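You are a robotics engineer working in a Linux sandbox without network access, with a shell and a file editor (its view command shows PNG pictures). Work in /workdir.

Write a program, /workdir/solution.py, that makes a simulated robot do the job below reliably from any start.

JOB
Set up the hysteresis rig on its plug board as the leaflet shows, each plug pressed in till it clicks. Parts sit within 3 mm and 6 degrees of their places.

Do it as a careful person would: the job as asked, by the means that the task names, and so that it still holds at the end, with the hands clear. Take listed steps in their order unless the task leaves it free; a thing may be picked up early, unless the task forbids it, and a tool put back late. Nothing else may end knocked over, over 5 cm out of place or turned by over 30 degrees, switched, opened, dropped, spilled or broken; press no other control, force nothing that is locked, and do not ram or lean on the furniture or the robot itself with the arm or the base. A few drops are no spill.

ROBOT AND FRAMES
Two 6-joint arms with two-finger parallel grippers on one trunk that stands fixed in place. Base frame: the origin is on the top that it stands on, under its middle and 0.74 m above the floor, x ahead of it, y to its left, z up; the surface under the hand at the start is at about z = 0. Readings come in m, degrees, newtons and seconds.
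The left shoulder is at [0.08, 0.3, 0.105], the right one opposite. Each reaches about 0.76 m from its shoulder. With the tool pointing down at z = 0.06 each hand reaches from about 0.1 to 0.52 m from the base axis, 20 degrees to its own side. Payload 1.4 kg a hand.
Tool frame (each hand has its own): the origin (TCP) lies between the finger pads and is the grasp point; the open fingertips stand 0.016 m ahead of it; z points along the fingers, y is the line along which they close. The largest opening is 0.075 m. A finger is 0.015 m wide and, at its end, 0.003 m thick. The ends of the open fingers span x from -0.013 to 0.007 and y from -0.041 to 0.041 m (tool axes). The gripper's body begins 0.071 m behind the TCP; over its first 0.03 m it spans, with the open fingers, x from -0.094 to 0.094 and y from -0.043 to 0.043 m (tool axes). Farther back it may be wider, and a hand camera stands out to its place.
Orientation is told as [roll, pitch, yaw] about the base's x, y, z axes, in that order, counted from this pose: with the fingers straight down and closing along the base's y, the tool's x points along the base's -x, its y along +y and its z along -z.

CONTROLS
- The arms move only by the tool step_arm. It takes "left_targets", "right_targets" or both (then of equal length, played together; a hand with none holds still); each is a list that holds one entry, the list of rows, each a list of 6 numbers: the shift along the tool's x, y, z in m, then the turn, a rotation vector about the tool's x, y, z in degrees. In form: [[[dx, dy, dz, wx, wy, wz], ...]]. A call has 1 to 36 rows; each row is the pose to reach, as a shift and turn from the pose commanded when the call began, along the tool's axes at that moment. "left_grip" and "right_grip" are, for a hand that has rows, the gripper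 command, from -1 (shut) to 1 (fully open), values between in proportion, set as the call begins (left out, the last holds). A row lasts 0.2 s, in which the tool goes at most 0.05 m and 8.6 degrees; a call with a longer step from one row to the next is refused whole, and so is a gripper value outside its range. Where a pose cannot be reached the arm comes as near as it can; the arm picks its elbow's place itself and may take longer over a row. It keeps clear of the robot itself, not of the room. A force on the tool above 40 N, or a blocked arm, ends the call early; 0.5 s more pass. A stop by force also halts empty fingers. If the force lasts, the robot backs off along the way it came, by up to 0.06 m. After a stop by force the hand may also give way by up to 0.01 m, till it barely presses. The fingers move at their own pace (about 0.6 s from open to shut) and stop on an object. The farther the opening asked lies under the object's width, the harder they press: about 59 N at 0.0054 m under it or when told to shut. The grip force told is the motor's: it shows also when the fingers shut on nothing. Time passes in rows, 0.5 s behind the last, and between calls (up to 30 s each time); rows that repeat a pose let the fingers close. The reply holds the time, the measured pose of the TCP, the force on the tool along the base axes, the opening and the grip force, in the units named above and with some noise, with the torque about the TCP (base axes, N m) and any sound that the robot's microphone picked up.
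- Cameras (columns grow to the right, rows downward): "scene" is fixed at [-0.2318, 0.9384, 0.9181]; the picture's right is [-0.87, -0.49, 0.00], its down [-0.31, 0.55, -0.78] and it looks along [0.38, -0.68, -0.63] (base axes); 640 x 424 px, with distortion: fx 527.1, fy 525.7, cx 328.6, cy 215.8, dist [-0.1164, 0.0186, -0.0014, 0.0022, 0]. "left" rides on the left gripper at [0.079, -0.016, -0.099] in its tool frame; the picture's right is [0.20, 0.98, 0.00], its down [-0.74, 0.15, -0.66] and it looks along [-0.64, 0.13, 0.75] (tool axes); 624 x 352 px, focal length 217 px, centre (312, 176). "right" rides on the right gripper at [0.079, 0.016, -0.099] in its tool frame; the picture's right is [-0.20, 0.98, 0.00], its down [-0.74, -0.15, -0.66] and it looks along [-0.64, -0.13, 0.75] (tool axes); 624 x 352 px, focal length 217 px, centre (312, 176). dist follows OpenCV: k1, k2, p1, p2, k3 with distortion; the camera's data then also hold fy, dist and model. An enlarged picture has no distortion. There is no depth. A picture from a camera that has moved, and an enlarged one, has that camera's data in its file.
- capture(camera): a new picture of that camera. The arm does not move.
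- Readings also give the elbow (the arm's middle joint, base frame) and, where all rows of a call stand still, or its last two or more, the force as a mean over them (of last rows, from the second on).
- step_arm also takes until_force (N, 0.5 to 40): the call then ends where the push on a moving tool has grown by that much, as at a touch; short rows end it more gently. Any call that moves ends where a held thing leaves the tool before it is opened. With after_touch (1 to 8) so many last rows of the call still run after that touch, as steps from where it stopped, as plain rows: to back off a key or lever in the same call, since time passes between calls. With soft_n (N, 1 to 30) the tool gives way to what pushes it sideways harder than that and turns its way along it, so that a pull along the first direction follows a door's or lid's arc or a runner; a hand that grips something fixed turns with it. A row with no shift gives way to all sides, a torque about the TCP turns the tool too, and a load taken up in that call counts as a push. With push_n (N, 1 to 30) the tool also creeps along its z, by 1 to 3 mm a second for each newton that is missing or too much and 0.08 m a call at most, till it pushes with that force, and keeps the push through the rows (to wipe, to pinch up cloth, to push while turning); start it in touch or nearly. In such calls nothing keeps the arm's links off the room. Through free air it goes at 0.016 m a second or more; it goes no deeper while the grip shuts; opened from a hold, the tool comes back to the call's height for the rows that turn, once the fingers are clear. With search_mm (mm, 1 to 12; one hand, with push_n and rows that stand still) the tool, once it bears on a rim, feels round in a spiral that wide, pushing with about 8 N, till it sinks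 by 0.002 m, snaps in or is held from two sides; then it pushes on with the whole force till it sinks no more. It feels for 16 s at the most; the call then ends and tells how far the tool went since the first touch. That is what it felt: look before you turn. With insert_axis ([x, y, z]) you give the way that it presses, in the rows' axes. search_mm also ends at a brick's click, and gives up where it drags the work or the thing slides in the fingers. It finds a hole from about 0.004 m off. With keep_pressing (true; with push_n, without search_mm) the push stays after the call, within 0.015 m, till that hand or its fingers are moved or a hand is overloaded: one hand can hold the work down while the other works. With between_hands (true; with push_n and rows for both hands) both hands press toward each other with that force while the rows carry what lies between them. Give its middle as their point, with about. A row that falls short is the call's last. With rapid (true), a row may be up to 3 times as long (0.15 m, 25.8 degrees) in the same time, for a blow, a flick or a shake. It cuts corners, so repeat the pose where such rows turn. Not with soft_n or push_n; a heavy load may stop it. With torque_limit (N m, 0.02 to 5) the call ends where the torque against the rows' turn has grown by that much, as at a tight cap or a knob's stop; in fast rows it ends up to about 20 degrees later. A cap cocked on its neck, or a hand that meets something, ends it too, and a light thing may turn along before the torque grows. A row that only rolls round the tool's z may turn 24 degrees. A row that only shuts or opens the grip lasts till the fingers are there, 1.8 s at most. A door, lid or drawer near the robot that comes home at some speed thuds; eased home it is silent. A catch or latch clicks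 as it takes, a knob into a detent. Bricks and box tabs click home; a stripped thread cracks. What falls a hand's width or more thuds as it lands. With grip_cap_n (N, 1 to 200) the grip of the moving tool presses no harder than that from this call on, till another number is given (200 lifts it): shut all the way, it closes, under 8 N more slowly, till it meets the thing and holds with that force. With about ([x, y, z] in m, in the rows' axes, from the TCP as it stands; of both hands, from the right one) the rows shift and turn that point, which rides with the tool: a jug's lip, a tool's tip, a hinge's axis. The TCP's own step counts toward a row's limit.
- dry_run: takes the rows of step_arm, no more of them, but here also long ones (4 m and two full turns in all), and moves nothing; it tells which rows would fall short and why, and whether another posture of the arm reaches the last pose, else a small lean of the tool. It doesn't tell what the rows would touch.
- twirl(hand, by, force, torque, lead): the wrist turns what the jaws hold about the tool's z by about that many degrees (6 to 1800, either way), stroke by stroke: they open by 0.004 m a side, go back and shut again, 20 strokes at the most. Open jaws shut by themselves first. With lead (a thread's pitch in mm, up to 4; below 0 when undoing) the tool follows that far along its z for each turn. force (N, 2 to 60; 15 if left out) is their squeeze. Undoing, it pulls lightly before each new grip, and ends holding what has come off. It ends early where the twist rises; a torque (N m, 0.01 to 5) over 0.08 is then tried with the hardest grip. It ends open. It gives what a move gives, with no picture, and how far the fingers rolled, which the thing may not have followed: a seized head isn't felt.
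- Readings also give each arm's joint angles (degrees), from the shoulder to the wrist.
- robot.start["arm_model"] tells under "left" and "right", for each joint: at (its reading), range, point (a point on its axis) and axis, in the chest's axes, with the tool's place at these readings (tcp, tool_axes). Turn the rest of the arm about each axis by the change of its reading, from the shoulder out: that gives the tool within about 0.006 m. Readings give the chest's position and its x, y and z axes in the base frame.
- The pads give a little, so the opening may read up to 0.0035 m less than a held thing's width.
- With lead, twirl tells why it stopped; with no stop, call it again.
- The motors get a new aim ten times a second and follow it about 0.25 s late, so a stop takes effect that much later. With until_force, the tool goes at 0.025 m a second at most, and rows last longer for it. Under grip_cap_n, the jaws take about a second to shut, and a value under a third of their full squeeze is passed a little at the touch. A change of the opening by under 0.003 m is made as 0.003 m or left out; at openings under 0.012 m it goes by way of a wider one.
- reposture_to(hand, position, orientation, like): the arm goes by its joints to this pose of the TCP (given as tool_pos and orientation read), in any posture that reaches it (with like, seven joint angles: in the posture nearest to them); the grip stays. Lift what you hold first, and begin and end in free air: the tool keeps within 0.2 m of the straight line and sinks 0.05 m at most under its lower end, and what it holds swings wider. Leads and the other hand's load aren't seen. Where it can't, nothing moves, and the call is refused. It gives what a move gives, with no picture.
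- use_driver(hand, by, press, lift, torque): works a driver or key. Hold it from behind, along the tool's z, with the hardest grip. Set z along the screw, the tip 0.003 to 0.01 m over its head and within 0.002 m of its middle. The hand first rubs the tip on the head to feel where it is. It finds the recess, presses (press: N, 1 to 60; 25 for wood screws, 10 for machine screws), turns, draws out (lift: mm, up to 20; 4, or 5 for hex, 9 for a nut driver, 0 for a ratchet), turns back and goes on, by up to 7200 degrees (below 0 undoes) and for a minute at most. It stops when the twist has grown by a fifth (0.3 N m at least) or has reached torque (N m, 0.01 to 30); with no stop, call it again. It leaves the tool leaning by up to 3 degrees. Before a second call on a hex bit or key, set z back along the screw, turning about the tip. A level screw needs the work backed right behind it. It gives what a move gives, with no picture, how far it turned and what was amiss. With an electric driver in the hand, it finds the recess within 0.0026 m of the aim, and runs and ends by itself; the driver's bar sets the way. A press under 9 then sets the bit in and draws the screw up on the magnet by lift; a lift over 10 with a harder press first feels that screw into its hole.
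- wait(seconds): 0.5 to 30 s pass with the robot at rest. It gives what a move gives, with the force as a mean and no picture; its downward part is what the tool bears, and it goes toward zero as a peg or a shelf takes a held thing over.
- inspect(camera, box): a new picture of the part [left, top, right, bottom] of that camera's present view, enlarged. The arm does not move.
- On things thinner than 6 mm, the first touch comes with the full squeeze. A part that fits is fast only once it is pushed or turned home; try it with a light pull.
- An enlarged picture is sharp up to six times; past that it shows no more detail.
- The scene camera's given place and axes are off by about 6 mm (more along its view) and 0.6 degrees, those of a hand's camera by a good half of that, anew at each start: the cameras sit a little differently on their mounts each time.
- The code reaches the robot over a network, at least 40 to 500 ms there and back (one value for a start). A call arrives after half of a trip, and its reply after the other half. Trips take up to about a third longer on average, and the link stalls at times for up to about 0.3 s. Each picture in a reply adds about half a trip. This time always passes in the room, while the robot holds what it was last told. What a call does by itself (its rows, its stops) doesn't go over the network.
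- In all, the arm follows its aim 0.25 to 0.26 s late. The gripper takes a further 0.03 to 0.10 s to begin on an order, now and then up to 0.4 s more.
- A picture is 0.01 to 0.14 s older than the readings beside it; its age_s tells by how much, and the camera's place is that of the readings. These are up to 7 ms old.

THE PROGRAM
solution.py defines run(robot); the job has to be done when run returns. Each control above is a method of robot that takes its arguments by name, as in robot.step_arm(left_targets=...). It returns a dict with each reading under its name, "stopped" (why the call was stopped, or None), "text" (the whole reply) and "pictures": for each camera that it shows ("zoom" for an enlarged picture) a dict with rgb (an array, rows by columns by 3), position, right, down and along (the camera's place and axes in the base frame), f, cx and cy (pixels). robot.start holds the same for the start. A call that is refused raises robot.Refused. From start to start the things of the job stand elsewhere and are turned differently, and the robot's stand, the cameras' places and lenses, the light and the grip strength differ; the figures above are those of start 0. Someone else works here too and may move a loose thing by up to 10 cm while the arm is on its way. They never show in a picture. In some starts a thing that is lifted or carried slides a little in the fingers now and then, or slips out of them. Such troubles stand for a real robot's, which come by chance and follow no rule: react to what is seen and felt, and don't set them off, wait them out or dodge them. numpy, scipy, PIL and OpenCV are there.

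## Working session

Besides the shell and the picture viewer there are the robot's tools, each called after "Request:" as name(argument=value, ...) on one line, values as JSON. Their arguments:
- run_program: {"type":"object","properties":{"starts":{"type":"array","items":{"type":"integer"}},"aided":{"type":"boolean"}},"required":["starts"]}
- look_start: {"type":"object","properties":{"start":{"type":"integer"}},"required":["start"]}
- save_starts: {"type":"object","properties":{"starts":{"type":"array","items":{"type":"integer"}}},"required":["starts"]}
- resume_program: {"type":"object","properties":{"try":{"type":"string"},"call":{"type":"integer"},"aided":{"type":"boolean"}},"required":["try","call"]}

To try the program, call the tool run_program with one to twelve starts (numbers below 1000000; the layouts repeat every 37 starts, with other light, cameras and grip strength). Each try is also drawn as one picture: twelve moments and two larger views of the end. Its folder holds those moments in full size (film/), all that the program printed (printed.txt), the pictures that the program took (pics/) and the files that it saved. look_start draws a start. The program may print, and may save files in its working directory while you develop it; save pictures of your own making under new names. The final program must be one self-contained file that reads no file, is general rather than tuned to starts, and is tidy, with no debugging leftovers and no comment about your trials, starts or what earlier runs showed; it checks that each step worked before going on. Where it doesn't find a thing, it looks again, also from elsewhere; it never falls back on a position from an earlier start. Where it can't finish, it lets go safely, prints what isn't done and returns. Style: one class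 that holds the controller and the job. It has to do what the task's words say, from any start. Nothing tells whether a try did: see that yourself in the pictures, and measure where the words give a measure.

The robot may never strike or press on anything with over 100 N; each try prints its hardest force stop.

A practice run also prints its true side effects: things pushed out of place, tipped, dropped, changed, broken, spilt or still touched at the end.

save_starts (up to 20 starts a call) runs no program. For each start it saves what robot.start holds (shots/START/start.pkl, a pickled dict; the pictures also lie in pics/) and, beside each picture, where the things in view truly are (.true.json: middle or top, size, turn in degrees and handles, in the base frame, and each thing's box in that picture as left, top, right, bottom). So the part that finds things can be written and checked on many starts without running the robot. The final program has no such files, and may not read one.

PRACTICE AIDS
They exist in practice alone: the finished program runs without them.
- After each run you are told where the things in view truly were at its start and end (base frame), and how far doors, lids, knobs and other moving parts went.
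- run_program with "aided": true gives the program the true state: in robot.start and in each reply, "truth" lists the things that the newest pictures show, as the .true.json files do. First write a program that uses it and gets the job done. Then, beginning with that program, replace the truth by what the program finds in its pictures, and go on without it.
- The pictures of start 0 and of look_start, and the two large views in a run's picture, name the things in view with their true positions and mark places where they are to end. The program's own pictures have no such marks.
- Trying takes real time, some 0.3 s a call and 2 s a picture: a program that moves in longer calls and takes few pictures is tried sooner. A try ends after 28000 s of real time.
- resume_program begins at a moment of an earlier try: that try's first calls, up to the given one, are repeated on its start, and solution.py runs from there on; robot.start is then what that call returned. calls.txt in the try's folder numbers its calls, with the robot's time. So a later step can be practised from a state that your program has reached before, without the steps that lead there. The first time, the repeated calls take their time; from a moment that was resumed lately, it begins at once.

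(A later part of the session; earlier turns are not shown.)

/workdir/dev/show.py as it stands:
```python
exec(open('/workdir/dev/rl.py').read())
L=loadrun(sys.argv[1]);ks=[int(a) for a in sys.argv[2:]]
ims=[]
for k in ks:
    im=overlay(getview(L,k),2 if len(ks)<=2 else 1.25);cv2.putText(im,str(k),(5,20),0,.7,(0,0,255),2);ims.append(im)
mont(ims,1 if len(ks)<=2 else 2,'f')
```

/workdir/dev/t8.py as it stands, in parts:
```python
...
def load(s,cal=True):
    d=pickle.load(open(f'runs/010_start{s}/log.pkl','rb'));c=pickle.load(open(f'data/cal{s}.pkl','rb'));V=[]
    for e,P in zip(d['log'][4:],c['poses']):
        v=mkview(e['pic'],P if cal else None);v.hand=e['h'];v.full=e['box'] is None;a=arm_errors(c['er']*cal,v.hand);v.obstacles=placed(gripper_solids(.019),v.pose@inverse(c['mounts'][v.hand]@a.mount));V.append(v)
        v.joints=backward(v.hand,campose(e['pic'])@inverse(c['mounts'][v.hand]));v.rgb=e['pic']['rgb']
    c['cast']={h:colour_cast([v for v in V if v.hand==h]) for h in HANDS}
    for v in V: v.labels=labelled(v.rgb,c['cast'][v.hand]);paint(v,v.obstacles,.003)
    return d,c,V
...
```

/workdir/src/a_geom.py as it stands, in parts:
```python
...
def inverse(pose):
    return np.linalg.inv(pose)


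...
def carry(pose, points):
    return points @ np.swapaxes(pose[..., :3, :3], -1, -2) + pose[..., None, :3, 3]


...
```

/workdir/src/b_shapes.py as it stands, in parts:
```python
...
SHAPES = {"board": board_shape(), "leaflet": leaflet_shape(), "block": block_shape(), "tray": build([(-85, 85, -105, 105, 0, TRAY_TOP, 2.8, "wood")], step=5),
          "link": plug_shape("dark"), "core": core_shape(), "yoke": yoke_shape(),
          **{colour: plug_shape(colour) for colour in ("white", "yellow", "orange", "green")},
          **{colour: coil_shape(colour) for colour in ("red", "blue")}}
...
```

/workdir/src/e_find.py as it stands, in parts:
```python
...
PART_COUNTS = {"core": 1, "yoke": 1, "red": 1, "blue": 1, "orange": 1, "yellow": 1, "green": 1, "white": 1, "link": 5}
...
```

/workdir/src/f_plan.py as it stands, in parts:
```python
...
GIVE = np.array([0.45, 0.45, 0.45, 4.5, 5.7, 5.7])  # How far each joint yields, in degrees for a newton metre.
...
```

```bash
cd /workdir; cat dev/rl.py; cat > dev/c5.py <<'E'
exec(open('/workdir/dev/rl.py').read())
# post-grip and held fits: middle of the part in the tool frame
for run in sys.argv[1:]:
    L=pickle.load(open(f'/workdir/runs/{run}/log.pkl','rb'));print(run)
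    line=''
    prev=None
    for k,v in enumerate(L['views']):
        for f in v['fits']:
            if f['kind'] not in PART_COUNTS or f['kind']=='core' and len(v['fits'])>2: continue
            m=SHAPES[f['kind']].middle*(0,0,1);p=carry(inverse(v['tool'])@f['pose'],m[None])[0]*1000
            held=f['tag'].startswith('held')
            if not held and np.linalg.norm(p)<24 and v['width']<0.045 and abs(p[2])<18:
                print(line);line=f"{k} {v['hand'][0]} {f['kind']} w{v['width']*1000:.0f} dip{-v['pose'][2,2]:.2f} grip {p.round(1)} s{f['score']:.2f}";n=0
            elif held:
                n+=1
                if n in(1,3): line+=f" | {p.round(1)} s{f['score']:.2f}"
    print(line)
E
export OMP_NUM_THREADS=1; python dev/c5.py 032_start1 032_start2 032_start5 032_start6
```

```text
# run-log helpers: load(run) -> log with views (rgb, pose, fits)
exec(open('/workdir/dev/lib.py').read())
def rundir(run): return sorted(glob.glob(f'/workdir/runs/{run}*'))[0] if not os.path.isdir(f'/workdir/runs/{run}') else f'/workdir/runs/{run}'
def loadrun(run):
    d=rundir(run);L=pickle.load(open(d+'/log.pkl','rb'))
    files=sorted((f for f in glob.glob(d+'/pics/*.png') if not os.path.basename(f).startswith('000')),key=lambda f:int(os.path.basename(f).split('_')[0]))
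    for v,f in zip(L['views'][::-1],files[::-1]): v['file']=f
    return L
def getview(L,k):
    e=L['views'][k];rgb=cv2.imread(e['file'])[...,::-1].copy();st=next((s for s in L['states'] if s['cast'].get(e['hand']) is not None),None)
    v=Record(hand=e['hand'],joints=e['joints'],rgb=rgb,f=e['f'],centre=e['centre'],whole=e['whole'],pose=e['pose'],image=cv2.GaussianBlur(rgb,(0,0),.6),blurred=cv2.GaussianBlur(rgb,(0,0),1.8),carried=gripper_solids(e['width']),tool=e['tool'],fits=e['fits'],width=e['width'])
    v.obstacles=placed(v.carried,e['tool']);v.labels=labelled(rgb,st['cast'][e['hand']] if st else np.ones(3));paint(v,v.obstacles,MM)
    v.pale=np.where(v.labels==LABEL['dark'],labelled(rgb,st['cast'][e['hand']] if st else np.ones(3),1.7),v.labels)
    for f in v.fits: f['solids']=[convex(c) for c in f['obstacles']]
    return v
def overlay(v,S=2,gamma=.7):
    im=cv2.resize((255*(v.rgb[...,::-1]/255.)**gamma).astype('u1'),None,fx=S,fy=S,interpolation=cv2.INTER_CUBIC)
    for fi in v.fits:
        f=features(v,SHAPES[fi['kind']],fi['pose'],fi['solids']+v.obstacles);px,_=project(v,carry(inverse(v.pose)@fi['pose'],f.point))
        for p,k in zip(px,f.kind): cv2.circle(im,tuple(np.round(((p+.5)*S-.5)*16).astype(int)),16,[(255,0,255),(255,255,0),(0,255,0),(0,0,255)][int(k)],-1,cv2.LINE_AA,4)
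    return im
032_start1

56 r link w35 dip0.57 grip [ 0.1 -0.   9.9] s0.49 | [ 0.1 -0.1  9.9] s0.60 | [ 0.1 -0.2  9.9] s0.61
65 r link w35 dip0.76 grip [ 0.5  0.3 11.3] s0.51 | [ 0.5 -0.1 11.2] s0.53 | [ 0.5 -0.1 11.1] s0.75
71 r link w35 dip0.76 grip [-1.  -0.4 11.5] s0.54 | [-1.  -0.2 11.6] s0.58 | [-1.  -0.1 11.5] s0.67
78 r link w35 dip0.76 grip [-0.6  0.1 14. ] s0.63 | [-0.6  0.  13.9] s0.75
83 r link w35 dip-0.06 grip [4.5 0.  8.8] s0.57 | [ 4.5 -0.   8.8] s0.71 | [4.6 0.  8.7] s0.65
92 r link w18 dip0.76 grip [-0.9  0.  11. ] s0.71 | [-0.8 -0.  10.9] s0.72
032_start2

56 r link w35 dip0.32 grip [ 0.8 -0.4 13.9] s0.58 | [ 0.8 -0.1 13.8] s0.66 | [ 0.7 -0.2 13.8] s0.70
62 r link w35 dip0.56 grip [-0.4 -0.4 11. ] s0.56 | [-0.3 -0.2 10.9] s0.62 | [-0.3 -0.3 10.9] s0.62
68 r link w17 dip0.67 grip [-0.6  0.1 12. ] s0.54 | [-0.5  0.  12. ] s0.57 | [-0.6  0.1 11.8] s0.69
74 l link w35 dip0.66 grip [-3.9  0.8 11.6] s0.66 | [-1.4  0.5  9.2] s0.77
79 r link w35 dip0.07 grip [ 0.9  0.2 13.1] s0.66 | [ 1.   0.2 13.2] s0.66 | [ 1.   0.1 13.1] s0.67
87 r link w35 dip0.66 grip [ 0.4  0.1 12.2] s0.56 | [ 0.4 -0.2 12.2] s0.67 | [ 0.4 -0.1 12.3] s0.66
209 r link w35 dip0.76 grip [-1.   0.  14.9] s0.66 | [-0.9  0.1 14.8] s0.69
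214 r link w35 dip0.07 grip [-0.7  0.3 14. ] s0.66 | [-0.7  0.3 14. ] s0.79 | [-0.   0.3 14.5] s0.69
222 r link w17 dip0.76 grip [-0.8  0.1 10.8] s0.58 | [-0.8  0.1 10.7] s0.66 | [-0.7  0.1 10.7] s0.72
228 r white w35 dip0.76 grip [ 1.1  0.2 14.6] s0.57 | [ 2.1  0.4 13.7] s0.70
233 r white w35 dip-0.05 grip [ 0.6  0.4 14.1] s0.68 | [ 0.7  0.3 14.2] s0.65 | [ 0.8  0.3 14.3] s0.74
242 l white w35 dip0.43 grip [ 1.   0.6 10. ] s0.23 | [0.2 0.6 7.7] s0.63 | [0.2 0.7 7.6] s0.60
303 r yellow w35 dip0.45 grip [ 0.7 -0.1 10.8] s0.42 | [ 0.7 -0.1 10.7] s0.56 | [ 0.6 -0.1 10.6] s0.56
310 r orange w17 dip0.76 grip [-0.6 -0.2 10.6] s0.71 | [-0.6  0.1 10.5] s0.68 | [-0.6  0.1 10.5] s0.71
325 r green w35 dip0.07 grip [-0.7  0.  14. ] s0.72 | [-0.6  0.1 14. ] s0.73 | [-0.6  0.1 14. ] s0.74
333 r green w17 dip0.76 grip [-0.7  0.1 11.1] s0.66 | [-0.7  0.2 10.9] s0.67 | [-0.6  0.2 10.9] s0.66
339 l core w20 dip0.66 grip [-2.9  1.  -7.9] s0.74 | [-2.9  0.7 -8. ] s0.77 | [-2.8  0.6 -8. ] s0.74
032_start5

56 r link w35 dip0.33 grip [-0.6  0.5 13.5] s0.47 | [-0.2  0.  13.8] s0.64 | [-0.7 -0.1 14.6] s0.73
64 r link w35 dip0.57 grip [-0.2 -0.1 11.4] s0.54 | [-0.2 -0.2 11.3] s0.57 | [-0.2 -0.1 11.2] s0.60
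70 r link w35 dip0.76 grip [ 0.4  0.1 13. ] s0.74 | [ 0.5 -0.1 12.9] s0.74
75 r link w35 dip0.08 grip [-0.6 -0.1 14.4] s0.64 | [-0.4  0.1 14.4] s0.60 | [-0.4  0.  14.4] s0.68
208 r link w35 dip0.76 grip [ 0.   0.2 12.3] s0.58 | [ 0.1  0.2 12.2] s0.57
213 r link w35 dip0.08 grip [ 1.3  0.7 14. ] s0.47 | [ 1.3  0.2 14. ] s0.51 | [ 1.2  0.2 14. ] s0.72
298 r link w35 dip0.68 grip [-0.3  0.3  9.3] s0.52 | [-0.2  0.1  9.4] s0.63 | [-0.2  0.1  9.4] s0.61
305 r link w17 dip0.21 grip [-2.4  0.  14.8] s0.55 | [-2.2 -0.  14.8] s0.66
310 r link w17 dip0.76 grip [ 0.2 -0.   5.6] s0.64 | [0.2 0.  5.5] s0.64
315 l link w17 dip0.08 grip [-0.8  0.7 10.6] s0.62 | [-0.6  0.4 10.6] s0.62 | [-0.5  0.4 10.5] s0.79
032_start6

56 r link w35 dip0.76 grip [-0.4  0.3 11.3] s0.63 | [-0.4  0.1 11.2] s0.56 | [-0.5  0.2 11.4] s0.50
63 l link w17 dip0.33 grip [ 0.4  0.  14.6] s0.59 | [ 0.5  0.1 14.6] s0.63 | [ 0.6  0.  14.5] s0.63
69 r link w35 dip0.56 grip [ 1.5 -0.  12. ] s0.46 | [ 2.8  0.3 10.1] s0.68 | [ 2.8  0.3 10.1] s0.67
76 r link w35 dip0.56 grip [-0.4  0.1 11.4] s0.46 | [-0.3 -0.  11.4] s0.65 | [-0.4 -0.1 11.4] s0.63
82 r link w35 dip0.55 grip [ 2.2 -0.2 10.1] s0.49 | [ 2.2 -0.  10. ] s0.61 | [ 2.2 -0.  10. ] s0.63
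89 r link w35 dip0.56 grip [ 0.7 -0.1 10.7] s0.48 | [ 0.8 -0.  10.7] s0.59 | [ 0.8 -0.1 10.7] s0.46
99 r link w35 dip0.76 grip [ 0.7 -0.  13.4] s0.70 | [ 0.7 -0.  13.3] s0.80
104 r link w35 dip0.08 grip [-0.1  0.  15.2] s0.64 | [-0.   0.1 15.2] s0.66 | [ 0.1  0.2 15.1] s0.74
111 r link w17 dip0.66 grip [-0.3  0.1 12.1] s0.56 | [-0.2  0.2 12. ] s0.69 | [-0.2  0.2 11.9] s0.71
117 r white w17 dip0.74 grip [-0.8  0.1 10.3] s0.40 | [-0.8  0.1 10.3] s0.49 | [-0.7  0.1 10.3] s0.46
124 l white w17 dip0.33 grip [-0.2  0.4 14.1] s0.41 | [ 1.5 -0.4 11. ] s0.70 | [ 1.6 -0.4 11.1] s0.67
152 l yellow w35 dip-0.19 grip [ 0.8  7.5 14.6] s0.58 | [ 0.9  8.  14.4] s0.57 | [ 0.4  8.  14.1] s0.60
366 r yellow w35 dip-0.05 grip [ 1.1  0.2 14.3] s0.53 | [ 1.   0.4 14.3] s0.53 | [ 1.1  0.3 14.3] s0.67
374 l yellow w35 dip0.45 grip [0.8 0.  9. ] s0.45 | [0.7 0.2 8.9] s0.54 | [0.7 0.1 8.7] s0.53
382 r orange w35 dip0.44 grip [ 0.7  0.6 13.8] s0.45 | [ 0.5  0.1 13.6] s0.63
387 r orange w35 dip0.07 grip [-0.1  0.1 15.3] s0.56 | [ 0.   0.2 15.4] s0.62 | [ 0.2  0.2 15.3] s0.73
396 r orange w35 dip0.59 grip [ 0.4  0.2 11.4] s0.34
```

```bash
cd /workdir; for r in 032_start1 032_start2 032_start6; do echo $r; grep "^[0-9]* place \| miss \| placed " runs/$r/trace.txt | awk '/ place /{p=$0; n=0; next} / miss /{if(n==0)print substr(p,1,150); n++; if(n<15)print; next}' | cut -c1-150; done | head -90
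```

```text
032_start1
111 place link cost=1.03 on=board goal=True pose=[411  -1  26] z[0. 0. 1.] x[ 0.1 -1.   0. ] tool=[411  -3  49] z[-0.   0.3 -1. ] x[ 0.1 -1.  -0.3]
125 miss aimed=[0. 0. 0.] at=[0.  1.6 0.1] off=[-0.9  0.6 -0.2]
130 miss aimed=[ 0.1 -0.1 -0.1] at=[ 1.2 -0.1  0.1] off=[-0.8  0.7  0. ]
135 miss aimed=[-0.7 -0.1  0.1] at=[-0.5 -1.2 -0.1] off=[-0.8  0.8  0.2]
196 place link cost=1 on=board goal=True pose=[323 -38  26] z[0. 0. 1.] x[-0.1  1.   0. ] tool=[323 -40  51] z[ 0. -0. -1.] x[ 0.1 -1.   0. ]
206 miss aimed=[0. 0. 0.] at=[-1.6  0.3  0.2] off=[-0.2 -0.5  0.1]
032_start2
278 place link cost=4.61 on=block goal=False pose=[ 301 -290   20] z[0. 0. 1.] x[0. 1. 0.] tool=[ 301 -300   43] z[ 0.   0.7 -0.7] x[0.  0.7 0.7]
290 miss aimed=[0. 0. 0.] at=[ 5.   0.3 -0.8] off=[ 2.2  0.2 -2. ]
622 place link cost=4.6 on=block goal=False pose=[ 299 -290   20] z[0. 0. 1.] x[-0. -1.  0.] tool=[ 298 -299   44] z[ 0.   0.7 -0.7] x[0.  0.7 0.7]
635 miss aimed=[0. 0. 0.] at=[-3.6 -1.1 -1.5] off=[ 2.4 -1.   2.4]
725 place white cost=5.94 on=block goal=False pose=[ 235 -185   20] z[0. 0. 1.] x[0. 1. 0.] tool=[ 234 -194   45] z[ 0.   0.6 -0.8] x[0.  0.8 0.6]
739 miss aimed=[0. 0. 0.] at=[ 6.5  0.2 -0.9] off=[ 1.9 -0.1 -2.9]
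743 miss aimed=[0. 0. 0.] at=[ 6.4  1.3 -0.3] off=[ 0.2 -0.5 -2.7]
849 place white cost=1.54 on=board goal=True pose=[341 200  26] z[0. 0. 1.] x[0.1 1.  0. ] tool=[341 204  50] z[-0.  -0.4 -0.9] x[ 0.1  0.9 -0.4]
878 miss aimed=[0. 0. 0.] at=[-0.9  1.9 -0. ] off=[ 0.6 -0.2  0.4]
954 place orange cost=1 on=board goal=True pose=[326 -80  26] z[0. 0. 1.] x[0.1 1.  0. ] tool=[326 -80  50] z[ 0. -0. -1.] x[-1.   0.1 -0. ]
962 miss aimed=[0. 0. 0.] at=[-1.4  0.7 -0.4] off=[ 0.8  1.2 -0.8]
967 miss aimed=[ 0.1 -0.2  0.2] at=[-1.2  0.5  0.1] off=[ 1.1  0.4 -0.7]
971 miss aimed=[ 0.2 -0.1  0. ] at=[-0.7 -0.1 -0.1] off=[ 1.1  0.3 -0.6]
976 miss aimed=[ 0.5  0.2 -0.2] at=[ 1.  -0.5 -0.3] off=[ 1.3  0.2 -0.8]
032_start6
298 place link cost=1.03 on=board goal=True pose=[339  44  26] z[0. 0. 1.] x[0. 1. 0.] tool=[339  42  50] z[ 0.   0.3 -1. ] x[-0.  -1.  -0.3]
308 miss aimed=[0. 0. 0.] at=[-1.  -1.3 -0.1] off=[-0.5 -0.2 -0.2]
313 miss aimed=[0.2 0.1 0.1] at=[ 0.2 -0.4  0. ] off=[-1.6 -0.  -0.3]
318 miss aimed=[-0.4  0.4 -0.3] at=[-1.8  0.5 -0.3] off=[-0.6 -0.5 -0. ]
324 miss aimed=[ 0.9  0.  -0.1] at=[ 1.  -0.6 -0.1] off=[-1.3  0.1 -0.2]
488 place white cost=2.39 on=board goal=True pose=[433 182  26] z[0. 0. 1.] x[0. 1. 0.] tool=[429 182  50] z[ 0.5 -0.  -0.8] x[-0.8  0.  -0.5]
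498 miss aimed=[0. 0. 0.] at=[-0.6 -1.1 -0.4] off=[ 1.4 -0.9  0. ]
503 miss aimed=[ 0.1  0.4 -0.2] at=[ 0.1  0.2 -0.4] off=[ 1.3 -0.6  0.2]
507 miss aimed=[-0.1  1.2  0.1] at=[-2.1  1.8  0.1] off=[1.3 0.  0.3]
512 miss aimed=[-0.   1.   0.1] at=[ 0.3  0.1 -0.1] off=[ 1.2 -0.6  0. ]
517 miss aimed=[-0.2  2.  -0.1] at=[0.2 2.9 0.1] off=[ 0.4 -0.1 -0.1]
522 miss aimed=[ 0.4 -1.9  0. ] at=[ 0.9 -2.4 -0.1] off=[ 1.3 -0.3  0.2]
529 miss aimed=[-0.   1.1 -0. ] at=[-0.3  1.3 -0.1] off=[ 1.3 -0.5  0. ]
534 miss aimed=[-0.2 -1.3 -0.2] at=[-0.3 -1.8 -0.2] off=[ 1.3 -0.5  0.2]
538 miss aimed=[0.4 0.2 0.2] at=[-0.6  0.5  0.3] off=[ 1.1 -0.3  0.3]
543 miss aimed=[ 0.9 -0.1 -0.1] at=[ 0.5 -0.8 -0.2] off=[ 1.1 -0.3  0.3]
548 miss aimed=[ 0.3 -4.  -0.1] at=[ 1.3 -4.8  0. ] off=[ 1.2 -0.7  0.2]
553 miss aimed=[1.8 0.4 0.1] at=[1.6 0.2 0.1] off=[ 1.1 -0.6  0.2]
560 miss aimed=[-0.8  4.5 -0. ] at=[-0.6  4.9 -0.1] off=[ 1.1 -0.5 -0.2]
629 place yellow cost=1.48 on=board goal=True pose=[338 163  26] z[0. 0. 1.] x[0. 1. 0.] tool=[346 171  52] z[-0.  -0.5 -0.9] x[-0.  -0.9  0.5]
641 miss aimed=[0. 0. 0.] at=[-4.5 -0.3  0.4] off=[ 2.4 -0.1  2.1]
646 miss aimed=[0. 0. 0.] at=[-4.1 -0.7  0.2] off=[ 2.4 -0.1  2.2]
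651 miss aimed=[0. 0. 0.] at=[-3.3 -0.1  0.1] off=[ 2.4 -0.   2. ]
656 miss aimed=[0. 0. 0.] at=[-2.7 -0.8  0.2] off=[2.4 0.2 2.3]
661 miss aimed=[0. 0. 0.] at=[-2.1  0.2  0.2] off=[2.4 0.  2.3]
666 miss aimed=[0. 0. 0.] at=[-1.   0.2 -0.1] off=[ 2.4 -0.2  2.3]
675 miss aimed=[ 0.3  0.2 -0.2] at=[-1.6  1.  -0.1] off=[2.4 0.1 2.6]
680 miss aimed=[0.4 0.1 0.2] at=[0.5 0.2 0.3] off=[2.4 0.1 2.1]
685 miss aimed=[-0.4 -1.1  0.1] at=[-0.2 -0.9 -0.1] off=[ 2.4 -0.   2.2]
690 miss aimed=[0.8 1.6 0.1] at=[ 0.4  1.2 -0. ] off=[ 2.4 -0.2  2.3]
695 miss aimed=[-0.9 -2.   0.3] at=[-1.  -1.5  0.2] off=[2.4 0.1 2.2]
700 miss aimed=[ 1.   2.2 -0.2] at=[ 1.5  2.6 -0.1] off=[2.5 0.3 2.1]
708 miss aimed=[-1.3 -3.  -0.2] at=[-1.5 -3.3 -0.1] off=[2.4 0.1 2.6]
713 miss aimed=[ 0.9  0.2 -0.1] at=[-0.4  0.6 -0.1] off=[ 2.4 -0.   2.8]
815 place yellow cost=3.48 on=board goal=True pose=[337 164  26] z[0. 0. 1.] x[0. 1. 0.] tool=[345 171  52] z[-0.  -0.5 -0.9] x[-0.  -0.9  0.5]
841 miss aimed=[0. 0. 0.] at=[-5.8 -0.5  0.3] off=[ 2.2 -0.1  2.4]
846 miss aimed=[0. 0. 0.] at=[-4.9 -0.3 -0.1] off=[ 2.2 -0.2  2.4]
851 miss aimed=[0. 0. 0.] at=[-4.6 -0.6  0.4] off=[ 2.3 -0.4  2.5]
856 miss aimed=[0. 0. 0.] at=[-4.2  0.2 -0.2] off=[ 2.3 -0.2  2.4]
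861 miss aimed=[0. 0. 0.] at=[-3.  -0.3 -0. ] off=[2.3 0.  2.7]
866 miss aimed=[0. 0. 0.] at=[-2.7 -0.4  0.1] off=[ 2.2 -0.2  2.5]
874 miss aimed=[0. 0. 0.] at=[-1.  -0.3  0.1] off=[ 2.3 -0.2  2.5]
880 miss aimed=[0.4 0.4 0. ] at=[-1.   0.7 -0.1] off=[ 2.3 -0.3  2.7]
885 miss aimed=[0.6 0.4 0.1] at=[0.5 0.6 0.1] off=[ 2.3 -0.2  2.3]
890 miss aimed=[-0.  -0.9 -0. ] at=[-0.5 -0.3 -0.2] off=[ 2.3 -0.3  2.7]
895 miss aimed=[ 1.   1.5 -0.2] at=[ 0.1  0.5 -0.1] off=[ 2.4 -0.5  2.8]
900 miss aimed=[-0.7 -2.1 -0.1] at=[-0.1 -1.4 -0.2] off=[ 2.2 -0.4  2.6]
908 miss aimed=[ 1.1  2.4 -0.1] at=[0.2 2.1 0.2] off=[ 2.4 -0.   2.8]
914 miss aimed=[-1.2 -2.6 -0.1] at=[-1.5 -2.1 -0.1] off=[ 2.3 -0.3  2.6]
1159 place yellow cost=5.84 on=block goal=False pose=[ 310 -161   20] z[0. 0. 1.] x[-0.2 -1.   0. ] tool=[ 308 -170   45] z[ 0.1  0.6 -0.8] x[0.2 0.8 
1171 miss aimed=[0. 0. 0.] at=[-0.9 -0.3  0.3] off=[-0.5 -0.4  1.6]
1199 place yellow cost=1.89 on=board goal=True pose=[337 163  26] z[0. 0. 1.] x[-0. -1.  0.] tool=[337 166  48] z[-0.  -0.4 -0.9] x[ 0.   0.9 -0.4]
1210 miss aimed=[0. 0. 0.] at=[ 0.5 -1.6  0.2] off=[ 0.3  0.3 -0.1]
1215 miss aimed=[ 0.   0.2 -0.1] at=[-0.  -0.4 -0.1] off=[-0.8 -0.   0.1]
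```

```bash
cd /workdir; cat src/b_shapes.py | sed -n 60,207p
```

```text
            result[near] = enter < np.minimum(leave, length[near] - short)
    return result


def stroke(path, kind, step=4.0):
    """Marks along a printed line or colour border; the dark side of a border is on the left."""
    marks = []
    for a, b in zip(np.array(path[:-1], float), np.array(path[1:], float)):
        count = max(1, round(np.linalg.norm(b - a) / step))
        marks += [np.r_[(a + (b - a) * (i + 0.5) / count) * MM, unit(b - a), kind] for i in range(count)]
    return marks


def dot(x, y, z, radius):
    return [np.r_[np.array([x + radius * np.cos(a), y + radius * np.sin(a), z]) * MM, -np.sin(a), np.cos(a), 0, DARK_INSIDE]
            for a in np.arange(8) * np.pi / 4]


def spread_out(points, count):
    """The indices of so many of the points, as far from one another as can be."""
    chosen, distance = [], np.full(len(points), 9.0)
    for _ in range(count):
        chosen.append(distance.argmax())
        distance = np.minimum(distance, np.linalg.norm(points - points[chosen[-1]], axis=1))
    return np.array(chosen)


def build(blocks, marks=(), step=2.5, probed_above=-99):
    """A shape from blocks (x0, x1, y0, y1, z0, z1, edge radius, colour) and marks printed on faces that look up."""
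    spans = np.sort(np.array([b[:6] for b in blocks], float).reshape(-1, 3, 2), axis=2) * MM
    middles, halves = spans.mean(2), (spans[..., 1] - spans[..., 0]) / 2
    solids = [convex(m + h * CORNERS) for m, h in zip(middles, halves)]
    edges, colours = [], []
    for middle, half, block in zip(middles, halves, blocks):
        radius = block[6] * MM
        for axis, s, t in itertools.product(range(3), (-1, 1), (-1, 1)):
            along, a, b = np.eye(3)[axis], s * np.eye(3)[(axis + 1) % 3], t * np.eye(3)[(axis + 2) % 3]
            length = 2 * (half[axis] - radius)
            count = round(length / (step * MM))
            for i in range(count):
                point = middle + (a + b) * half + along * length * ((i + 0.5) / count - 0.5)
                probes = point + 0.2 * MM * np.array([a - b, b - a, a + b])
                if (abs(probes[:, None] - middles) < halves).all(2).any():
                    continue
                edges.append(np.r_[point - (a + b) * radius, along, a, b, radius])
                colours.append(LABEL[block[7]])
    edges, colours = np.array(edges), np.array(colours)
    outward = edges[:, 6:9] + edges[:, 9:12]
    skin = edges[:, :3] + outward * edges[:, 12:]
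    plain = colours == colours[0]
    probes = np.flatnonzero(plain & (skin[:, 2] > probed_above * MM))
    probes = probes[spread_out(skin[probes], 36)]
    return Record(solids=solids, edges=edges, colours=colours, marks=np.array(marks).reshape(-1, 7), skin=skin,
                  outline=np.concatenate([skin[spread_out(skin, 70)]] + [s.corners for s in solids]),
                  inner=skin[probes] - outward[probes] * 1.5 * MM, outer=skin[probes] + outward[probes] * 3.5 * MM,
                  half=np.ptp(skin[plain], axis=0) / 2, middle=(skin[plain].min(0) + skin[plain].max(0)) / 2)


BOARD_TOP, BLOCK_TOP, TRAY_TOP = 26, 20, 8
SOCKETS = {"link": [(-92, 40), (92, 40), (-60, -52), (0, -52), (60, -52)],
           "white": [(-140, 40)], "yellow": [(-120, -52)], "orange": [(140, 40)], "green": [(120, -52)]}
COILS = {"red": -34, "blue": 34}
CRADLE_Y = 40
BLOCK_SOCKETS = list(itertools.product((-52, 0, 52), (-66, 0, 66)))


def board_shape():
    z = BOARD_TOP
    blocks = [(-165, 165, -95, 95, 10, z, 0, "white")]
    wires = [[(-116, -61.5), (-64, -61.5)], [(-56, -61.5), (-4, -61.5)], [(4, -42.5), (56, -42.5)], [(64, -61.5), (116, -61.5)]]
    marks = []
    for s in (-1, 1):
        blocks += [(s * 44.7, s * 49.5, 24.5, 55.5, z, 38, 0, "dark"), (s * 14, s * 44.7, 24.5, 29.3, z, 38, 0, "dark"),
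                   (s * 14, s * 44.7, 50.7, 55.5, z, 38, 0, "dark")]
        wires += [[(s * x, y) for x, y in wire] for wire in (
            [(140, 54), (140, 72), (157, 72), (157, -15), (120, -15), (120, -38)], [(88, 49.5), (56, 49.5)],
            [(136, 30.5), (96, 30.5)], [(34, 18), (34, -5), (60, -5), (60, -38)])]
    for wire in wires:
        marks += stroke([(x, y, z) for x, y in wire], DARK_LINE)
    for x, y in sum(SOCKETS.values(), []):
        marks += dot(x, y - 9.5, z, 2.1) + dot(x, y + 9.5, z, 2.1)
    return build(blocks, marks, step=5)


def block_shape():
    marks = [m for x, y in BLOCK_SOCKETS for d in (-9.5, 9.5) for m in dot(x, y + d, BLOCK_TOP, 2.3)]
    return build([(-85, 85, -105, 105, 0, BLOCK_TOP, 1, "wood")], marks, step=5)


def plug_shape(colour):
    pins = [(-2, 2, y - 2, y + 2, -14, 0, 1.9, "metal") for y in (-9.5, 9.5)]
    bar = [(-1.15, 1.15, -10.8, 10.8, 27.8, 28.05, 0, "white")] if colour == "dark" else []
    return build([(-8.87, 8.87, -17.9, 17.9, 0, 27.8, 2.3, colour)] + pins + bar, step=2)


def coil_shape(colour):
    blocks = []
    for z0, z1, outer, tint in ((-20, -16.6, 21.5, colour), (-16.6, 16.6, 20.3, "metal"), (16.6, 20, 21.5, colour)):
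        for s in (-1, 1):
            blocks += [(-outer, outer, s * 10.6, s * outer, z0, z1, 0, tint), (s * 10.6, s * outer, -10.6, 10.6, z0, z1, 0, tint)]
    return build(blocks, probed_above=19)


def core_shape():
    return build([(-44, 44, -10, 10, 0, 20, 0.4, "dark")] + [(s * 24, s * 44, -10, 10, 20, 70, 0.4, "dark") for s in (-1, 1)])


def yoke_shape():
    blocks = [(-44, 44, -10, 10, 0, 20, 0.4, "dark")]
    for s in (-1, 1):
        blocks += [(s * 44, s * 47.8, -13.8, 13.8, -7, 12, 0.7, "dark")]
        blocks += [(s * 26, s * 44, t * 10, t * 13.8, -7, 12, 0.7, "dark") for t in (-1, 1)]
    return build(blocks)


def leaflet_shape():
    lines = [[(x, -145, 0), (x, 118, 0)] for x in (-103, -2, 100)] + [[(-203, y, 0), (200, y, 0)] for y in (-13.5, 118.5)]
    return build([(-212, 212, -152.5, 152.5, -4, 0, 0, "white")], sum((stroke(line, DARK_LINE, 12) for line in lines), []), step=8)


SHAPES = {"board": board_shape(), "leaflet": leaflet_shape(), "block": block_shape(), "tray": build([(-85, 85, -105, 105, 0, TRAY_TOP, 2.8, "wood")], step=5),
          "link": plug_shape("dark"), "core": core_shape(), "yoke": yoke_shape(),
          **{colour: plug_shape(colour) for colour in ("white", "yellow", "orange", "green")},
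          **{colour: coil_shape(colour) for colour in ("red", "blue")}}


def finger_solids(side):
    """A finger whose pad lies at y = 0, from its cross-sections (z, back edge, thickness)."""
    sections = ((16, -5, 3), (-14, -32, 8), (-38, -57, 17.5), (-53, -94, 23), (-69, -94, 25))
    return [convex([np.array([x, side * y, z]) * MM for z, back, thick in pair for x in (back, 7) for y in (0, thick)])
            for pair in zip(sections, sections[1:])]


def cuboid(x0, x1, y0, y1, z0, z1):
    return convex(np.array(list(itertools.product((x0, x1), (y0, y1), (z0, z1)))) * MM)


FINGERS = {side: finger_solids(side) for side in (-1, 1)}
PALM = [cuboid(-94, 7, -43, 43, -90, -60), cuboid(-94, -14, -29, 29, -195, -90)]
CAMERA_PLACE = {hand: np.array([79.05, -16.4 * s, -99.45]) * MM for hand, s in SIDE.items()}
CAMERA = {hand: [cuboid(68, 97, -16 * s - 14, -16 * s + 14, -123, -94)] for hand, s in SIDE.items()}
STALK = {hand: [cuboid(-14, 68, -8 * s - 12, -8 * s + 12, -124, -104)] for hand, s in SIDE.items()}


def gripper_solids(width):
    return placed(FINGERS[-1], shift(y=-width / 2)) + placed(FINGERS[1], shift(y=width / 2)) + PALM
```

```bash
cd /workdir
cat src/e_find.py
```

```text
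# ---------------------------------------------------------------- finding things

CELL = 0.004
SURE, DOUBTFUL = 0.47, 0.2
PART_COUNTS = {"core": 1, "yoke": 1, "red": 1, "blue": 1, "orange": 1, "yellow": 1, "green": 1, "white": 1, "link": 5}
LEVELS = (0.009, 0.02, 0.032, 0.044)
FLOOR_PLAN = np.moveaxis(np.mgrid[0.1:0.62:CELL, -0.66:0.66:CELL], 0, -1)
UPRIGHTS = np.array([np.eye(4), turn(1, 180), turn(1, 90), turn(1, -90), turn(0, 90), turn(0, -90)])


def tally(views, points, solids=(), paper=()):
    """How much the views see of each colour at each point; white that may be the paper behind it is kept apart."""
    counts = np.zeros((len(points), len(LABEL)), np.float32)
    for view in views:
        eye = view.pose[:3, 3]
        pixels, depth = project(view, carry(inverse(view.pose), points))
        label = labels_at(view, pixels)
        seen = np.flatnonzero((label != LABEL["unseen"]) & (depth > 0.05) & (depth < 0.7))
        seen = seen[~hidden(eye, points[seen], solids)]
        white = seen[label[seen] == LABEL["white"]]
        label[white[hidden(eye, 3 * points[white] - 2 * eye, paper, 4 * MM)]] = LABEL["paper"]
        counts[seen, label[seen]] += np.minimum(view.f / depth[seen] / 1200, 1)
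    return counts


def slab_guesses(views, name, planes, yaws):
    """The likeliest places of a flat, plain rectangle whose top lies in one of the planes, best first."""
    cell, (half_x, half_y) = 0.007, SHAPES[name].half[:2]
    grid = np.moveaxis(np.mgrid[-0.75:0.75:cell, -0.75:0.75:cell, 0:1], 0, -1)[:, :, 0]
    patch = np.moveaxis(np.mgrid[-40:41, -40:41, 0:1], 0, -1)[:, :, 0] * cell
    guesses = []
    for plane in planes:
        counts = tally(views, carry(plane, grid.reshape(-1, 3)))
        evidence = (counts[:, SHAPES[name].colours[0]] - counts[:, LABEL["table"]]) / (counts.sum(1) + 0.2)
        for yaw in yaws:
            beyond = (abs(carry(turn(2, -yaw), patch)[..., :2]) - (half_x, half_y)).max(2)
            template = np.where(beyond < 0, 1.0, -1.5 * (beyond < 0.028))
            score = cv2.filter2D(evidence.reshape(grid.shape[:2]), -1, template / (beyond < 0).sum(), borderType=cv2.BORDER_CONSTANT)
            if name == "leaflet":
                score[:, abs(grid[0, :, 1]) > 0.01] = -9
            for i, j in np.argwhere((score == cv2.dilate(score, np.ones((15, 15)))) & (score > 0.2)):
                guesses.append((score[i, j], plane @ shift(*grid[i, j]) @ turn(2, yaw) @ shift(z=-SHAPES[name].solids[0].corners[:, 2].max())))
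    kept = []
    for _, pose in sorted(guesses, key=lambda guess: -guess[0]):
        if pose[0, 3] < (0.75 if name == "leaflet" else 0.5) and all(apart(pose, other)[0] > 0.12 for other in kept):
            kept.append(pose)
    return kept


def solids_of(slabs, parts):
    return ([solid for name, pose in slabs.items() for solid in placed(SHAPES[name].solids, pose)]
            + [solid for part in parts for solid in placed(SHAPES[part.kind].solids, part.pose)])


def colour_map(views, slabs, parts):
    """For each colour, the share of the views that see it, in every cell of the table at a few heights."""
    paper = placed(SHAPES["board"].solids[:1], slabs["board"]) + placed(SHAPES["leaflet"].solids, slabs["leaflet"])
    points = np.concatenate([np.c_[FLOOR_PLAN.reshape(-1, 2), np.full(FLOOR_PLAN.size // 2, z)] for z in LEVELS])
    counts = tally(views, points, solids_of(slabs, parts), paper)
    total = counts.sum(1, keepdims=True) + 0.25
    shares = counts / total
    shares[:, LABEL["white"]] = counts[:, LABEL["white"]] / (total[:, 0] - 0.8 * counts[:, LABEL["paper"]])
    return Record(points=points, shares=shares)


def spots(colours, kind, taken):
    """The places where the colours suggest a part of this kind, likeliest first."""
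    share = colours.shares[:, SHAPES[kind].colours[0]].copy()
    likely = np.flatnonzero(share > 0.2)
    if len(likely):
        share[likely[clearance(colours.points[likely], taken) < 4 * MM]] = 0
    share = share.reshape(len(LEVELS), *FLOOR_PLAN.shape[:2])
    size = SHAPES[kind].half.max() / CELL
    plan = np.minimum(share.max(0) / 0.8, 1) ** 3
    inner, outer = cv2.GaussianBlur(plan, (0, 0), 0.55 * size), cv2.GaussianBlur(plan, (0, 0), 1.6 * size)
    score = inner - 1.3 * outer
    found = []
    for i, j in np.argwhere((score == cv2.dilate(score, np.ones((7, 7)))) & (score > 0.04)):
        column = share[:, max(i - 3, 0):i + 4, max(j - 3, 0):j + 4].sum((1, 2)) ** 4
        found.append((score[i, j], np.r_[FLOOR_PLAN[i, j], column @ LEVELS / (column.sum() + 1e-9)]))
    return [spot for _, spot in sorted(found, key=lambda entry: -entry[0])]


def best_views(views, point, solids, count):
    """The sharpest views of a point, each from another side."""
    ranked = []
    for view in views:
        pixel, depth = project(view, carry(inverse(view.pose), point[None]))
        if (0.06 < depth[0] < 0.7 and in_picture(view, pixel, 0.012 * view.f / depth[0])[0]
                and labels_at(view, pixel)[0] != LABEL["unseen"] and not hidden(view.pose[:3, 3], point[None], solids, 0, 0.012)[0]):
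            ranked.append((view.f / depth[0], view))
    chosen = []
    for _, view in sorted(ranked, key=lambda entry: -entry[0]):
        if all(np.linalg.norm(view.pose[:3, 3] - other.pose[:3, 3]) > 0.01 for other in chosen):
            chosen.append(view)
    return chosen[:count]


def ground_height(points, slabs):
    """The height of what lies under each point; the slabs' sides are taken as steep slopes."""
    height = np.zeros(points.shape[:-1])
    for name, top in (("tray", TRAY_TOP), ("block", BLOCK_TOP), ("board", BOARD_TOP)):
        inside = (SHAPES[name].half[:2] - abs(carry(inverse(slabs[name]), points)[..., :2])).min(-1)
        height = np.maximum(height, np.minimum(2 * (inside - 1.5 * MM), top * MM))
    return height


def plug_seats(slabs):
    """The poses of plugs pressed into the block's sockets and into the board's, each with the slab's name."""
    return [(name, slabs[name] @ shift(x * MM, y * MM, top * MM))
            for name, top, sockets in (("block", BLOCK_TOP, BLOCK_SOCKETS), ("board", BOARD_TOP, sum(SOCKETS.values(), [])))
            for x, y in sockets]


def unsteadiness(shape, pose, solids):
    """By how many millimetres a loose part in this pose would float, cut into something or overhang its support."""
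    points = carry(pose, shape.skin)
    gaps = np.minimum(clearance(points, solids), points[:, 2])
    touching = points[gaps < max(gaps.min(), 0) + 2.5 * MM] - carry(pose, shape.middle[None])
    overhanging = -(touching @ turn(2, np.arange(0, 360, 15))[:, :3, 0].T).max(0).min()
    return (max(abs(gaps.min()) - 1.5 * MM, 0) + max(overhanging - 2 * MM, 0)) / MM


def lookalikes(kind, pose):
    """Other poses in which the part fills much the same space."""
    middle = SHAPES[kind].middle
    turns = [turn(0, 180)] + [turn(0, 90), turn(0, -90)] * (kind in SOCKETS)
    if kind == "core":
        turns += [turn(1, 90), turn(1, -90)]
    return [pose @ shift(*middle) @ change @ shift(*-middle) for change in turns]


def recognise(views, kind, spot, slabs, solids, rng, hints=()):
    """The pose near this spot in which a part of this kind explains the pictures best, or None."""
    shape = SHAPES[kind]
    views = best_views(views, spot, solids, 6)
    if len(views) < 2:
        return None
    near = [s for s in solids if clearance(spot[None], [s])[0] < 0.05 or kind not in SOCKETS]
    own = np.isin(np.arange(len(LABEL)), [shape.colours[0], LABEL["unseen"]])
    distances = []
    for view in views:
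        size = 2 * round(0.002 * view.f / np.linalg.norm(view.pose[:3, 3] - spot)) + 1
        inside = cv2.morphologyEx(own[view.labels].astype(np.uint8), cv2.MORPH_CLOSE, np.ones((size, size), np.uint8))
        distances.append(np.pad(cv2.distanceTransform(1 - inside, cv2.DIST_L2, 3)[1:-1, 1:-1], 1))

    def mismatch(poses):
        """How badly the part would match the patch of its colour in the pictures: about 0 at best."""
        inner, outer, costs = carry(poses, shape.inner), carry(poses, shape.outer), []
        for view, distance in zip(views, distances):
            beyond = []
            for points in (inner, outer):
                pixels, depth = project(view, carry(inverse(view.pose), points))
                beyond.append(np.clip((sample(distance, pixels) - 1) * depth / view.f / (3 * MM), 0, 1))
            out = beyond[0] > 0.25
            beyond[0][out] = np.where(hidden(view.pose[:3, 3], inner[out], near), 0.25, beyond[0][out])
            costs.append(beyond[0].mean(1) + 0.6 * np.maximum(0.55 - beyond[1].mean(1), -0.05))
        return np.mean(np.sort(costs, axis=0)[:max(2, len(views) - 1)], axis=0)

    def scattered(poses, millimetres, yaw, tilt):
        """The poses shaken by about so much, and set down on the ground."""
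        change = turn(2, rng.normal(0, yaw, len(poses)))
        for axis in (0, 1):
            change = change @ turn(axis, rng.normal(0, tilt, len(poses)) * (rng.random(len(poses)) < 0.5))
        middles = carry(poses, shape.middle[None])[:, 0]
        poses = change @ poses
        poses[:, :3, 3] += middles + rng.normal(0, millimetres * MM, middles.shape) - carry(poses, shape.middle[None])[:, 0]
        points = carry(poses, shape.outline)
        poses[:, 2, 3] += (ground_height(points, slabs) - points[..., 2]).max(1)
        return poses

    def distinct(poses, count):
        kept, outlines = [], []
        for pose in poses[np.argsort(mismatch(poses))[:400]]:
            outline = carry(pose, shape.outline)
            if len(kept) < count and all(np.linalg.norm(outline[::4, None] - other, axis=2).min(1).max() > 9 * MM for other in outlines):
                kept.append(pose)
                outlines.append(outline)
        return np.array(kept)

    def tried(pose):
        found = fit(views, shape, pose, stiffness(3, 6), (4, 2.5, 1.5, 1), solids, stiffness(0.5, 0.3))
        misfit = mismatch(found.pose[None])[0] + min(unsteadiness(shape, found.pose, solids) / 25, 0.3)
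        found.kind, found.on, found.merit = kind, None, found.score - misfit
        found.evidence = (found.merit - 0.15) * found.count ** 0.5
        return found

    count = 2400
    tilts = rng.normal(0, np.where(np.arange(count) % 2, 3, 35))
    starts = (shift(*spot) @ turn(2, rng.uniform(0, 360, count)) @ turn(0, tilts) @ turn(2, 90 * rng.integers(0, 2, count))
              @ UPRIGHTS[rng.integers(0, 6, count)] @ shift(*-shape.middle))
    spread = 4 if kind in SOCKETS else 9
    poses = distinct(scattered(starts, spread, 0, 0), 12)
    for size, count in ((1, 8), (0.5, 5)):
        poses = distinct(np.r_[poses, scattered(np.repeat(poses, 60, 0), size * spread * 0.6, size * 12, size * 12)], count)
    best = max(map(tried, [*poses, *hints]), key=lambda trial: trial.evidence)
    others = [best.pose] + lookalikes(kind, best.pose) if best.merit > 0 else []
    return max([best, *map(tried, others)], key=lambda trial: trial.evidence)


def seated_plug(views, name, seat, solids):
    """The plug that the pictures show in this socket, or None."""
    inside = carry(seat, np.mgrid[-4:5:8, -12:13:6, 16:25:8].reshape(3, -1).T * MM)
    counts = tally(views, inside, solids).sum(0)
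    kind = max(SOCKETS, key=lambda kind: counts[SHAPES[kind].colours[0]])
    if counts[SHAPES[kind].colours[0]] < 0.3 * counts.sum():
        return None
    found = fit(best_views(views, inside.mean(0), solids, 6), SHAPES[kind], seat, stiffness(0.4, 0.7), (3, 2, 1), solids, stiffness(0.7, 0.3))
    found.kind, found.on, found.merit = kind, name, found.score + 0.1
    return found if found.score > 0.42 else None


def find_parts(views, colours, slabs, known, former, rng):
    """The parts that the pictures show besides the known ones; they are sought first where they formerly were."""
    def solids(things):
        return solids_of(slabs, known + things)

    def lacking(kind):
        return wanted[kind] - sum(thing.kind == kind and thing.merit > SURE for thing in found)

    wanted = {kind: count - sum(thing.kind == kind for thing in known) for kind, count in PART_COUNTS.items()}
    found = []
    for name, seat in plug_seats(slabs):
        if all(apart(seat, thing.pose)[0] > 0.02 for thing in known):
            plug = seated_plug(views, name, seat, solids(found))
            if plug and lacking(plug.kind) > 0:
                found.append(plug)
    for old in former:
        if lacking(old.kind) > 0 and all(np.linalg.norm(middle_of(old) - middle_of(other)) > 0.017 for other in known + found):
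            thing = recognise(views, old.kind, middle_of(old), slabs, solids(found), rng, [old.pose])
            if thing and thing.merit > SURE:
                found.append(thing)
    for attempt, kind in itertools.product(range(3), PART_COUNTS):
        if lacking(kind) <= 0:
            continue
        doubtful = [thing for thing in found if thing.kind == kind and thing.merit <= SURE]
        found = [thing for thing in found if thing.kind != kind or thing.merit > SURE]
        for spot in spots(colours, kind, solids(found))[:lacking(kind) + 3 + attempt]:
            thing = recognise(views, kind, spot, slabs, solids(found), rng) if lacking(kind) > 0 else None
            if thing and thing.merit > DOUBTFUL:
                (found if thing.merit > SURE else doubtful).append(thing)
        for thing in sorted(doubtful, key=lambda thing: -thing.merit):
            room = sum(other.kind == kind for other in found) < wanted[kind]
            if room and all(np.linalg.norm(middle_of(thing) - middle_of(other)) > 0.017 for other in found):
                found.append(thing)
    return found


def middle_of(thing):
    return carry(thing.pose, SHAPES[thing.kind].middle[None])[0]


def settled(kind, pose, slabs):
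    """The pose set level on the ground if it nearly is; a coil counts as upright whichever end is up."""
    shape = SHAPES[kind]
    if kind in COILS and pose[2, 2] < -0.7:
        pose = pose @ turn(0, 180)
    axis = abs(pose[2, :3]).argmax()
    lean = np.cross(pose[2, :3], np.eye(3)[axis] * np.sign(pose[2, axis]))
    level = pose @ shift(*shape.middle) @ pose_of(np.r_[0, 0, 0, -unit(lean) * np.arcsin(np.linalg.norm(lean))]) @ shift(*-shape.middle)
    points = carry(level, shape.outline)
    lowest = points[points[:, 2] < points[:, 2].min() + 2 * MM]
    ground = ground_height(lowest, slabs)
    rise = np.median(ground) - points[:, 2].min()
    if np.linalg.norm(lean) > 0.14 or abs(rise) > 4 * MM or (abs(ground - np.median(ground)) > MM).mean() > 0.2:
        return pose
    return shift(z=rise) @ level
```

```bash
cd /workdir; cp -r src old/src_032; export OMP_NUM_THREADS=1; python dev/show.py 032_start2 96 151 152 242 351 2>&1 | tail -3; grep " fit \(95\|96\|150\|151\|152\|241\|242\|349\|350\|351\) " runs/032_start2/trace.txt
```

```text
358  fit 95 held(-0.04) link 0.62 n52 c0.70 [ 0.   0.2  0.2  0.7  0.1 -0.1]
372  fit 96  link 0.29 n82 c0.43 [-0.4 -0.9  0.4  0.1 -0.3 -0.2]
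478  fit 151  link 0.37 n82 c0.54 [ 0.5 -2.1  0.5 -0.  -0.2  0.7]
480  fit 152  link 0.17 n55 c0.21 [ 3.   0.4  0.3 -0.   0.   2.2]
764  fit 241  block 0.69 n166 c0.93 [ 0.  -1.5  0.2 -0.2 -0.1  0. ]
764  fit 241  white 0.49 n76 c0.95 [ 0.1  0.1  0.1 -0.1  0.   0.3]
768  fit 242  block 0.74 n140 c0.92 [-0.2 -1.   0.4 -0.1 -0.1  0. ]
768  fit 242  white 0.23 n61 c0.59 [ 0.7 -0.1  0.1  0.   0.1 -0.5]
1147  fit 349 held(0.03) red 0.51 n120 c0.28 [-0.1  0.2 -0.   0.1 -0.1 -0.1]
1147  fit 349  board 0.91 n161 c1.00 [-1.4 -0.5  0.8 -0.  -0.2 -0.2]
1147  fit 349  core 0.75 n47 c1.00 [-0.7 -0.  -0.   0.  -0.2 -1.6]
1149  fit 350 held(-0.03) red 0.51 n121 c0.25 [ 0.1  0.1  0.   0.  -0.   0. ]
1149  fit 350  board 0.90 n165 c1.00 [ 0.9  0.9  0.9 -0.  -0.2  0.2]
1149  fit 350  core 0.73 n37 c1.00 [ 0.5 -0.1  0.   0.  -0.2  0. ]
1152  fit 351 held(-0.03) red 0.51 n121 c0.24 [-0.   0.1  0.  -0.   0.  -0. ]
```

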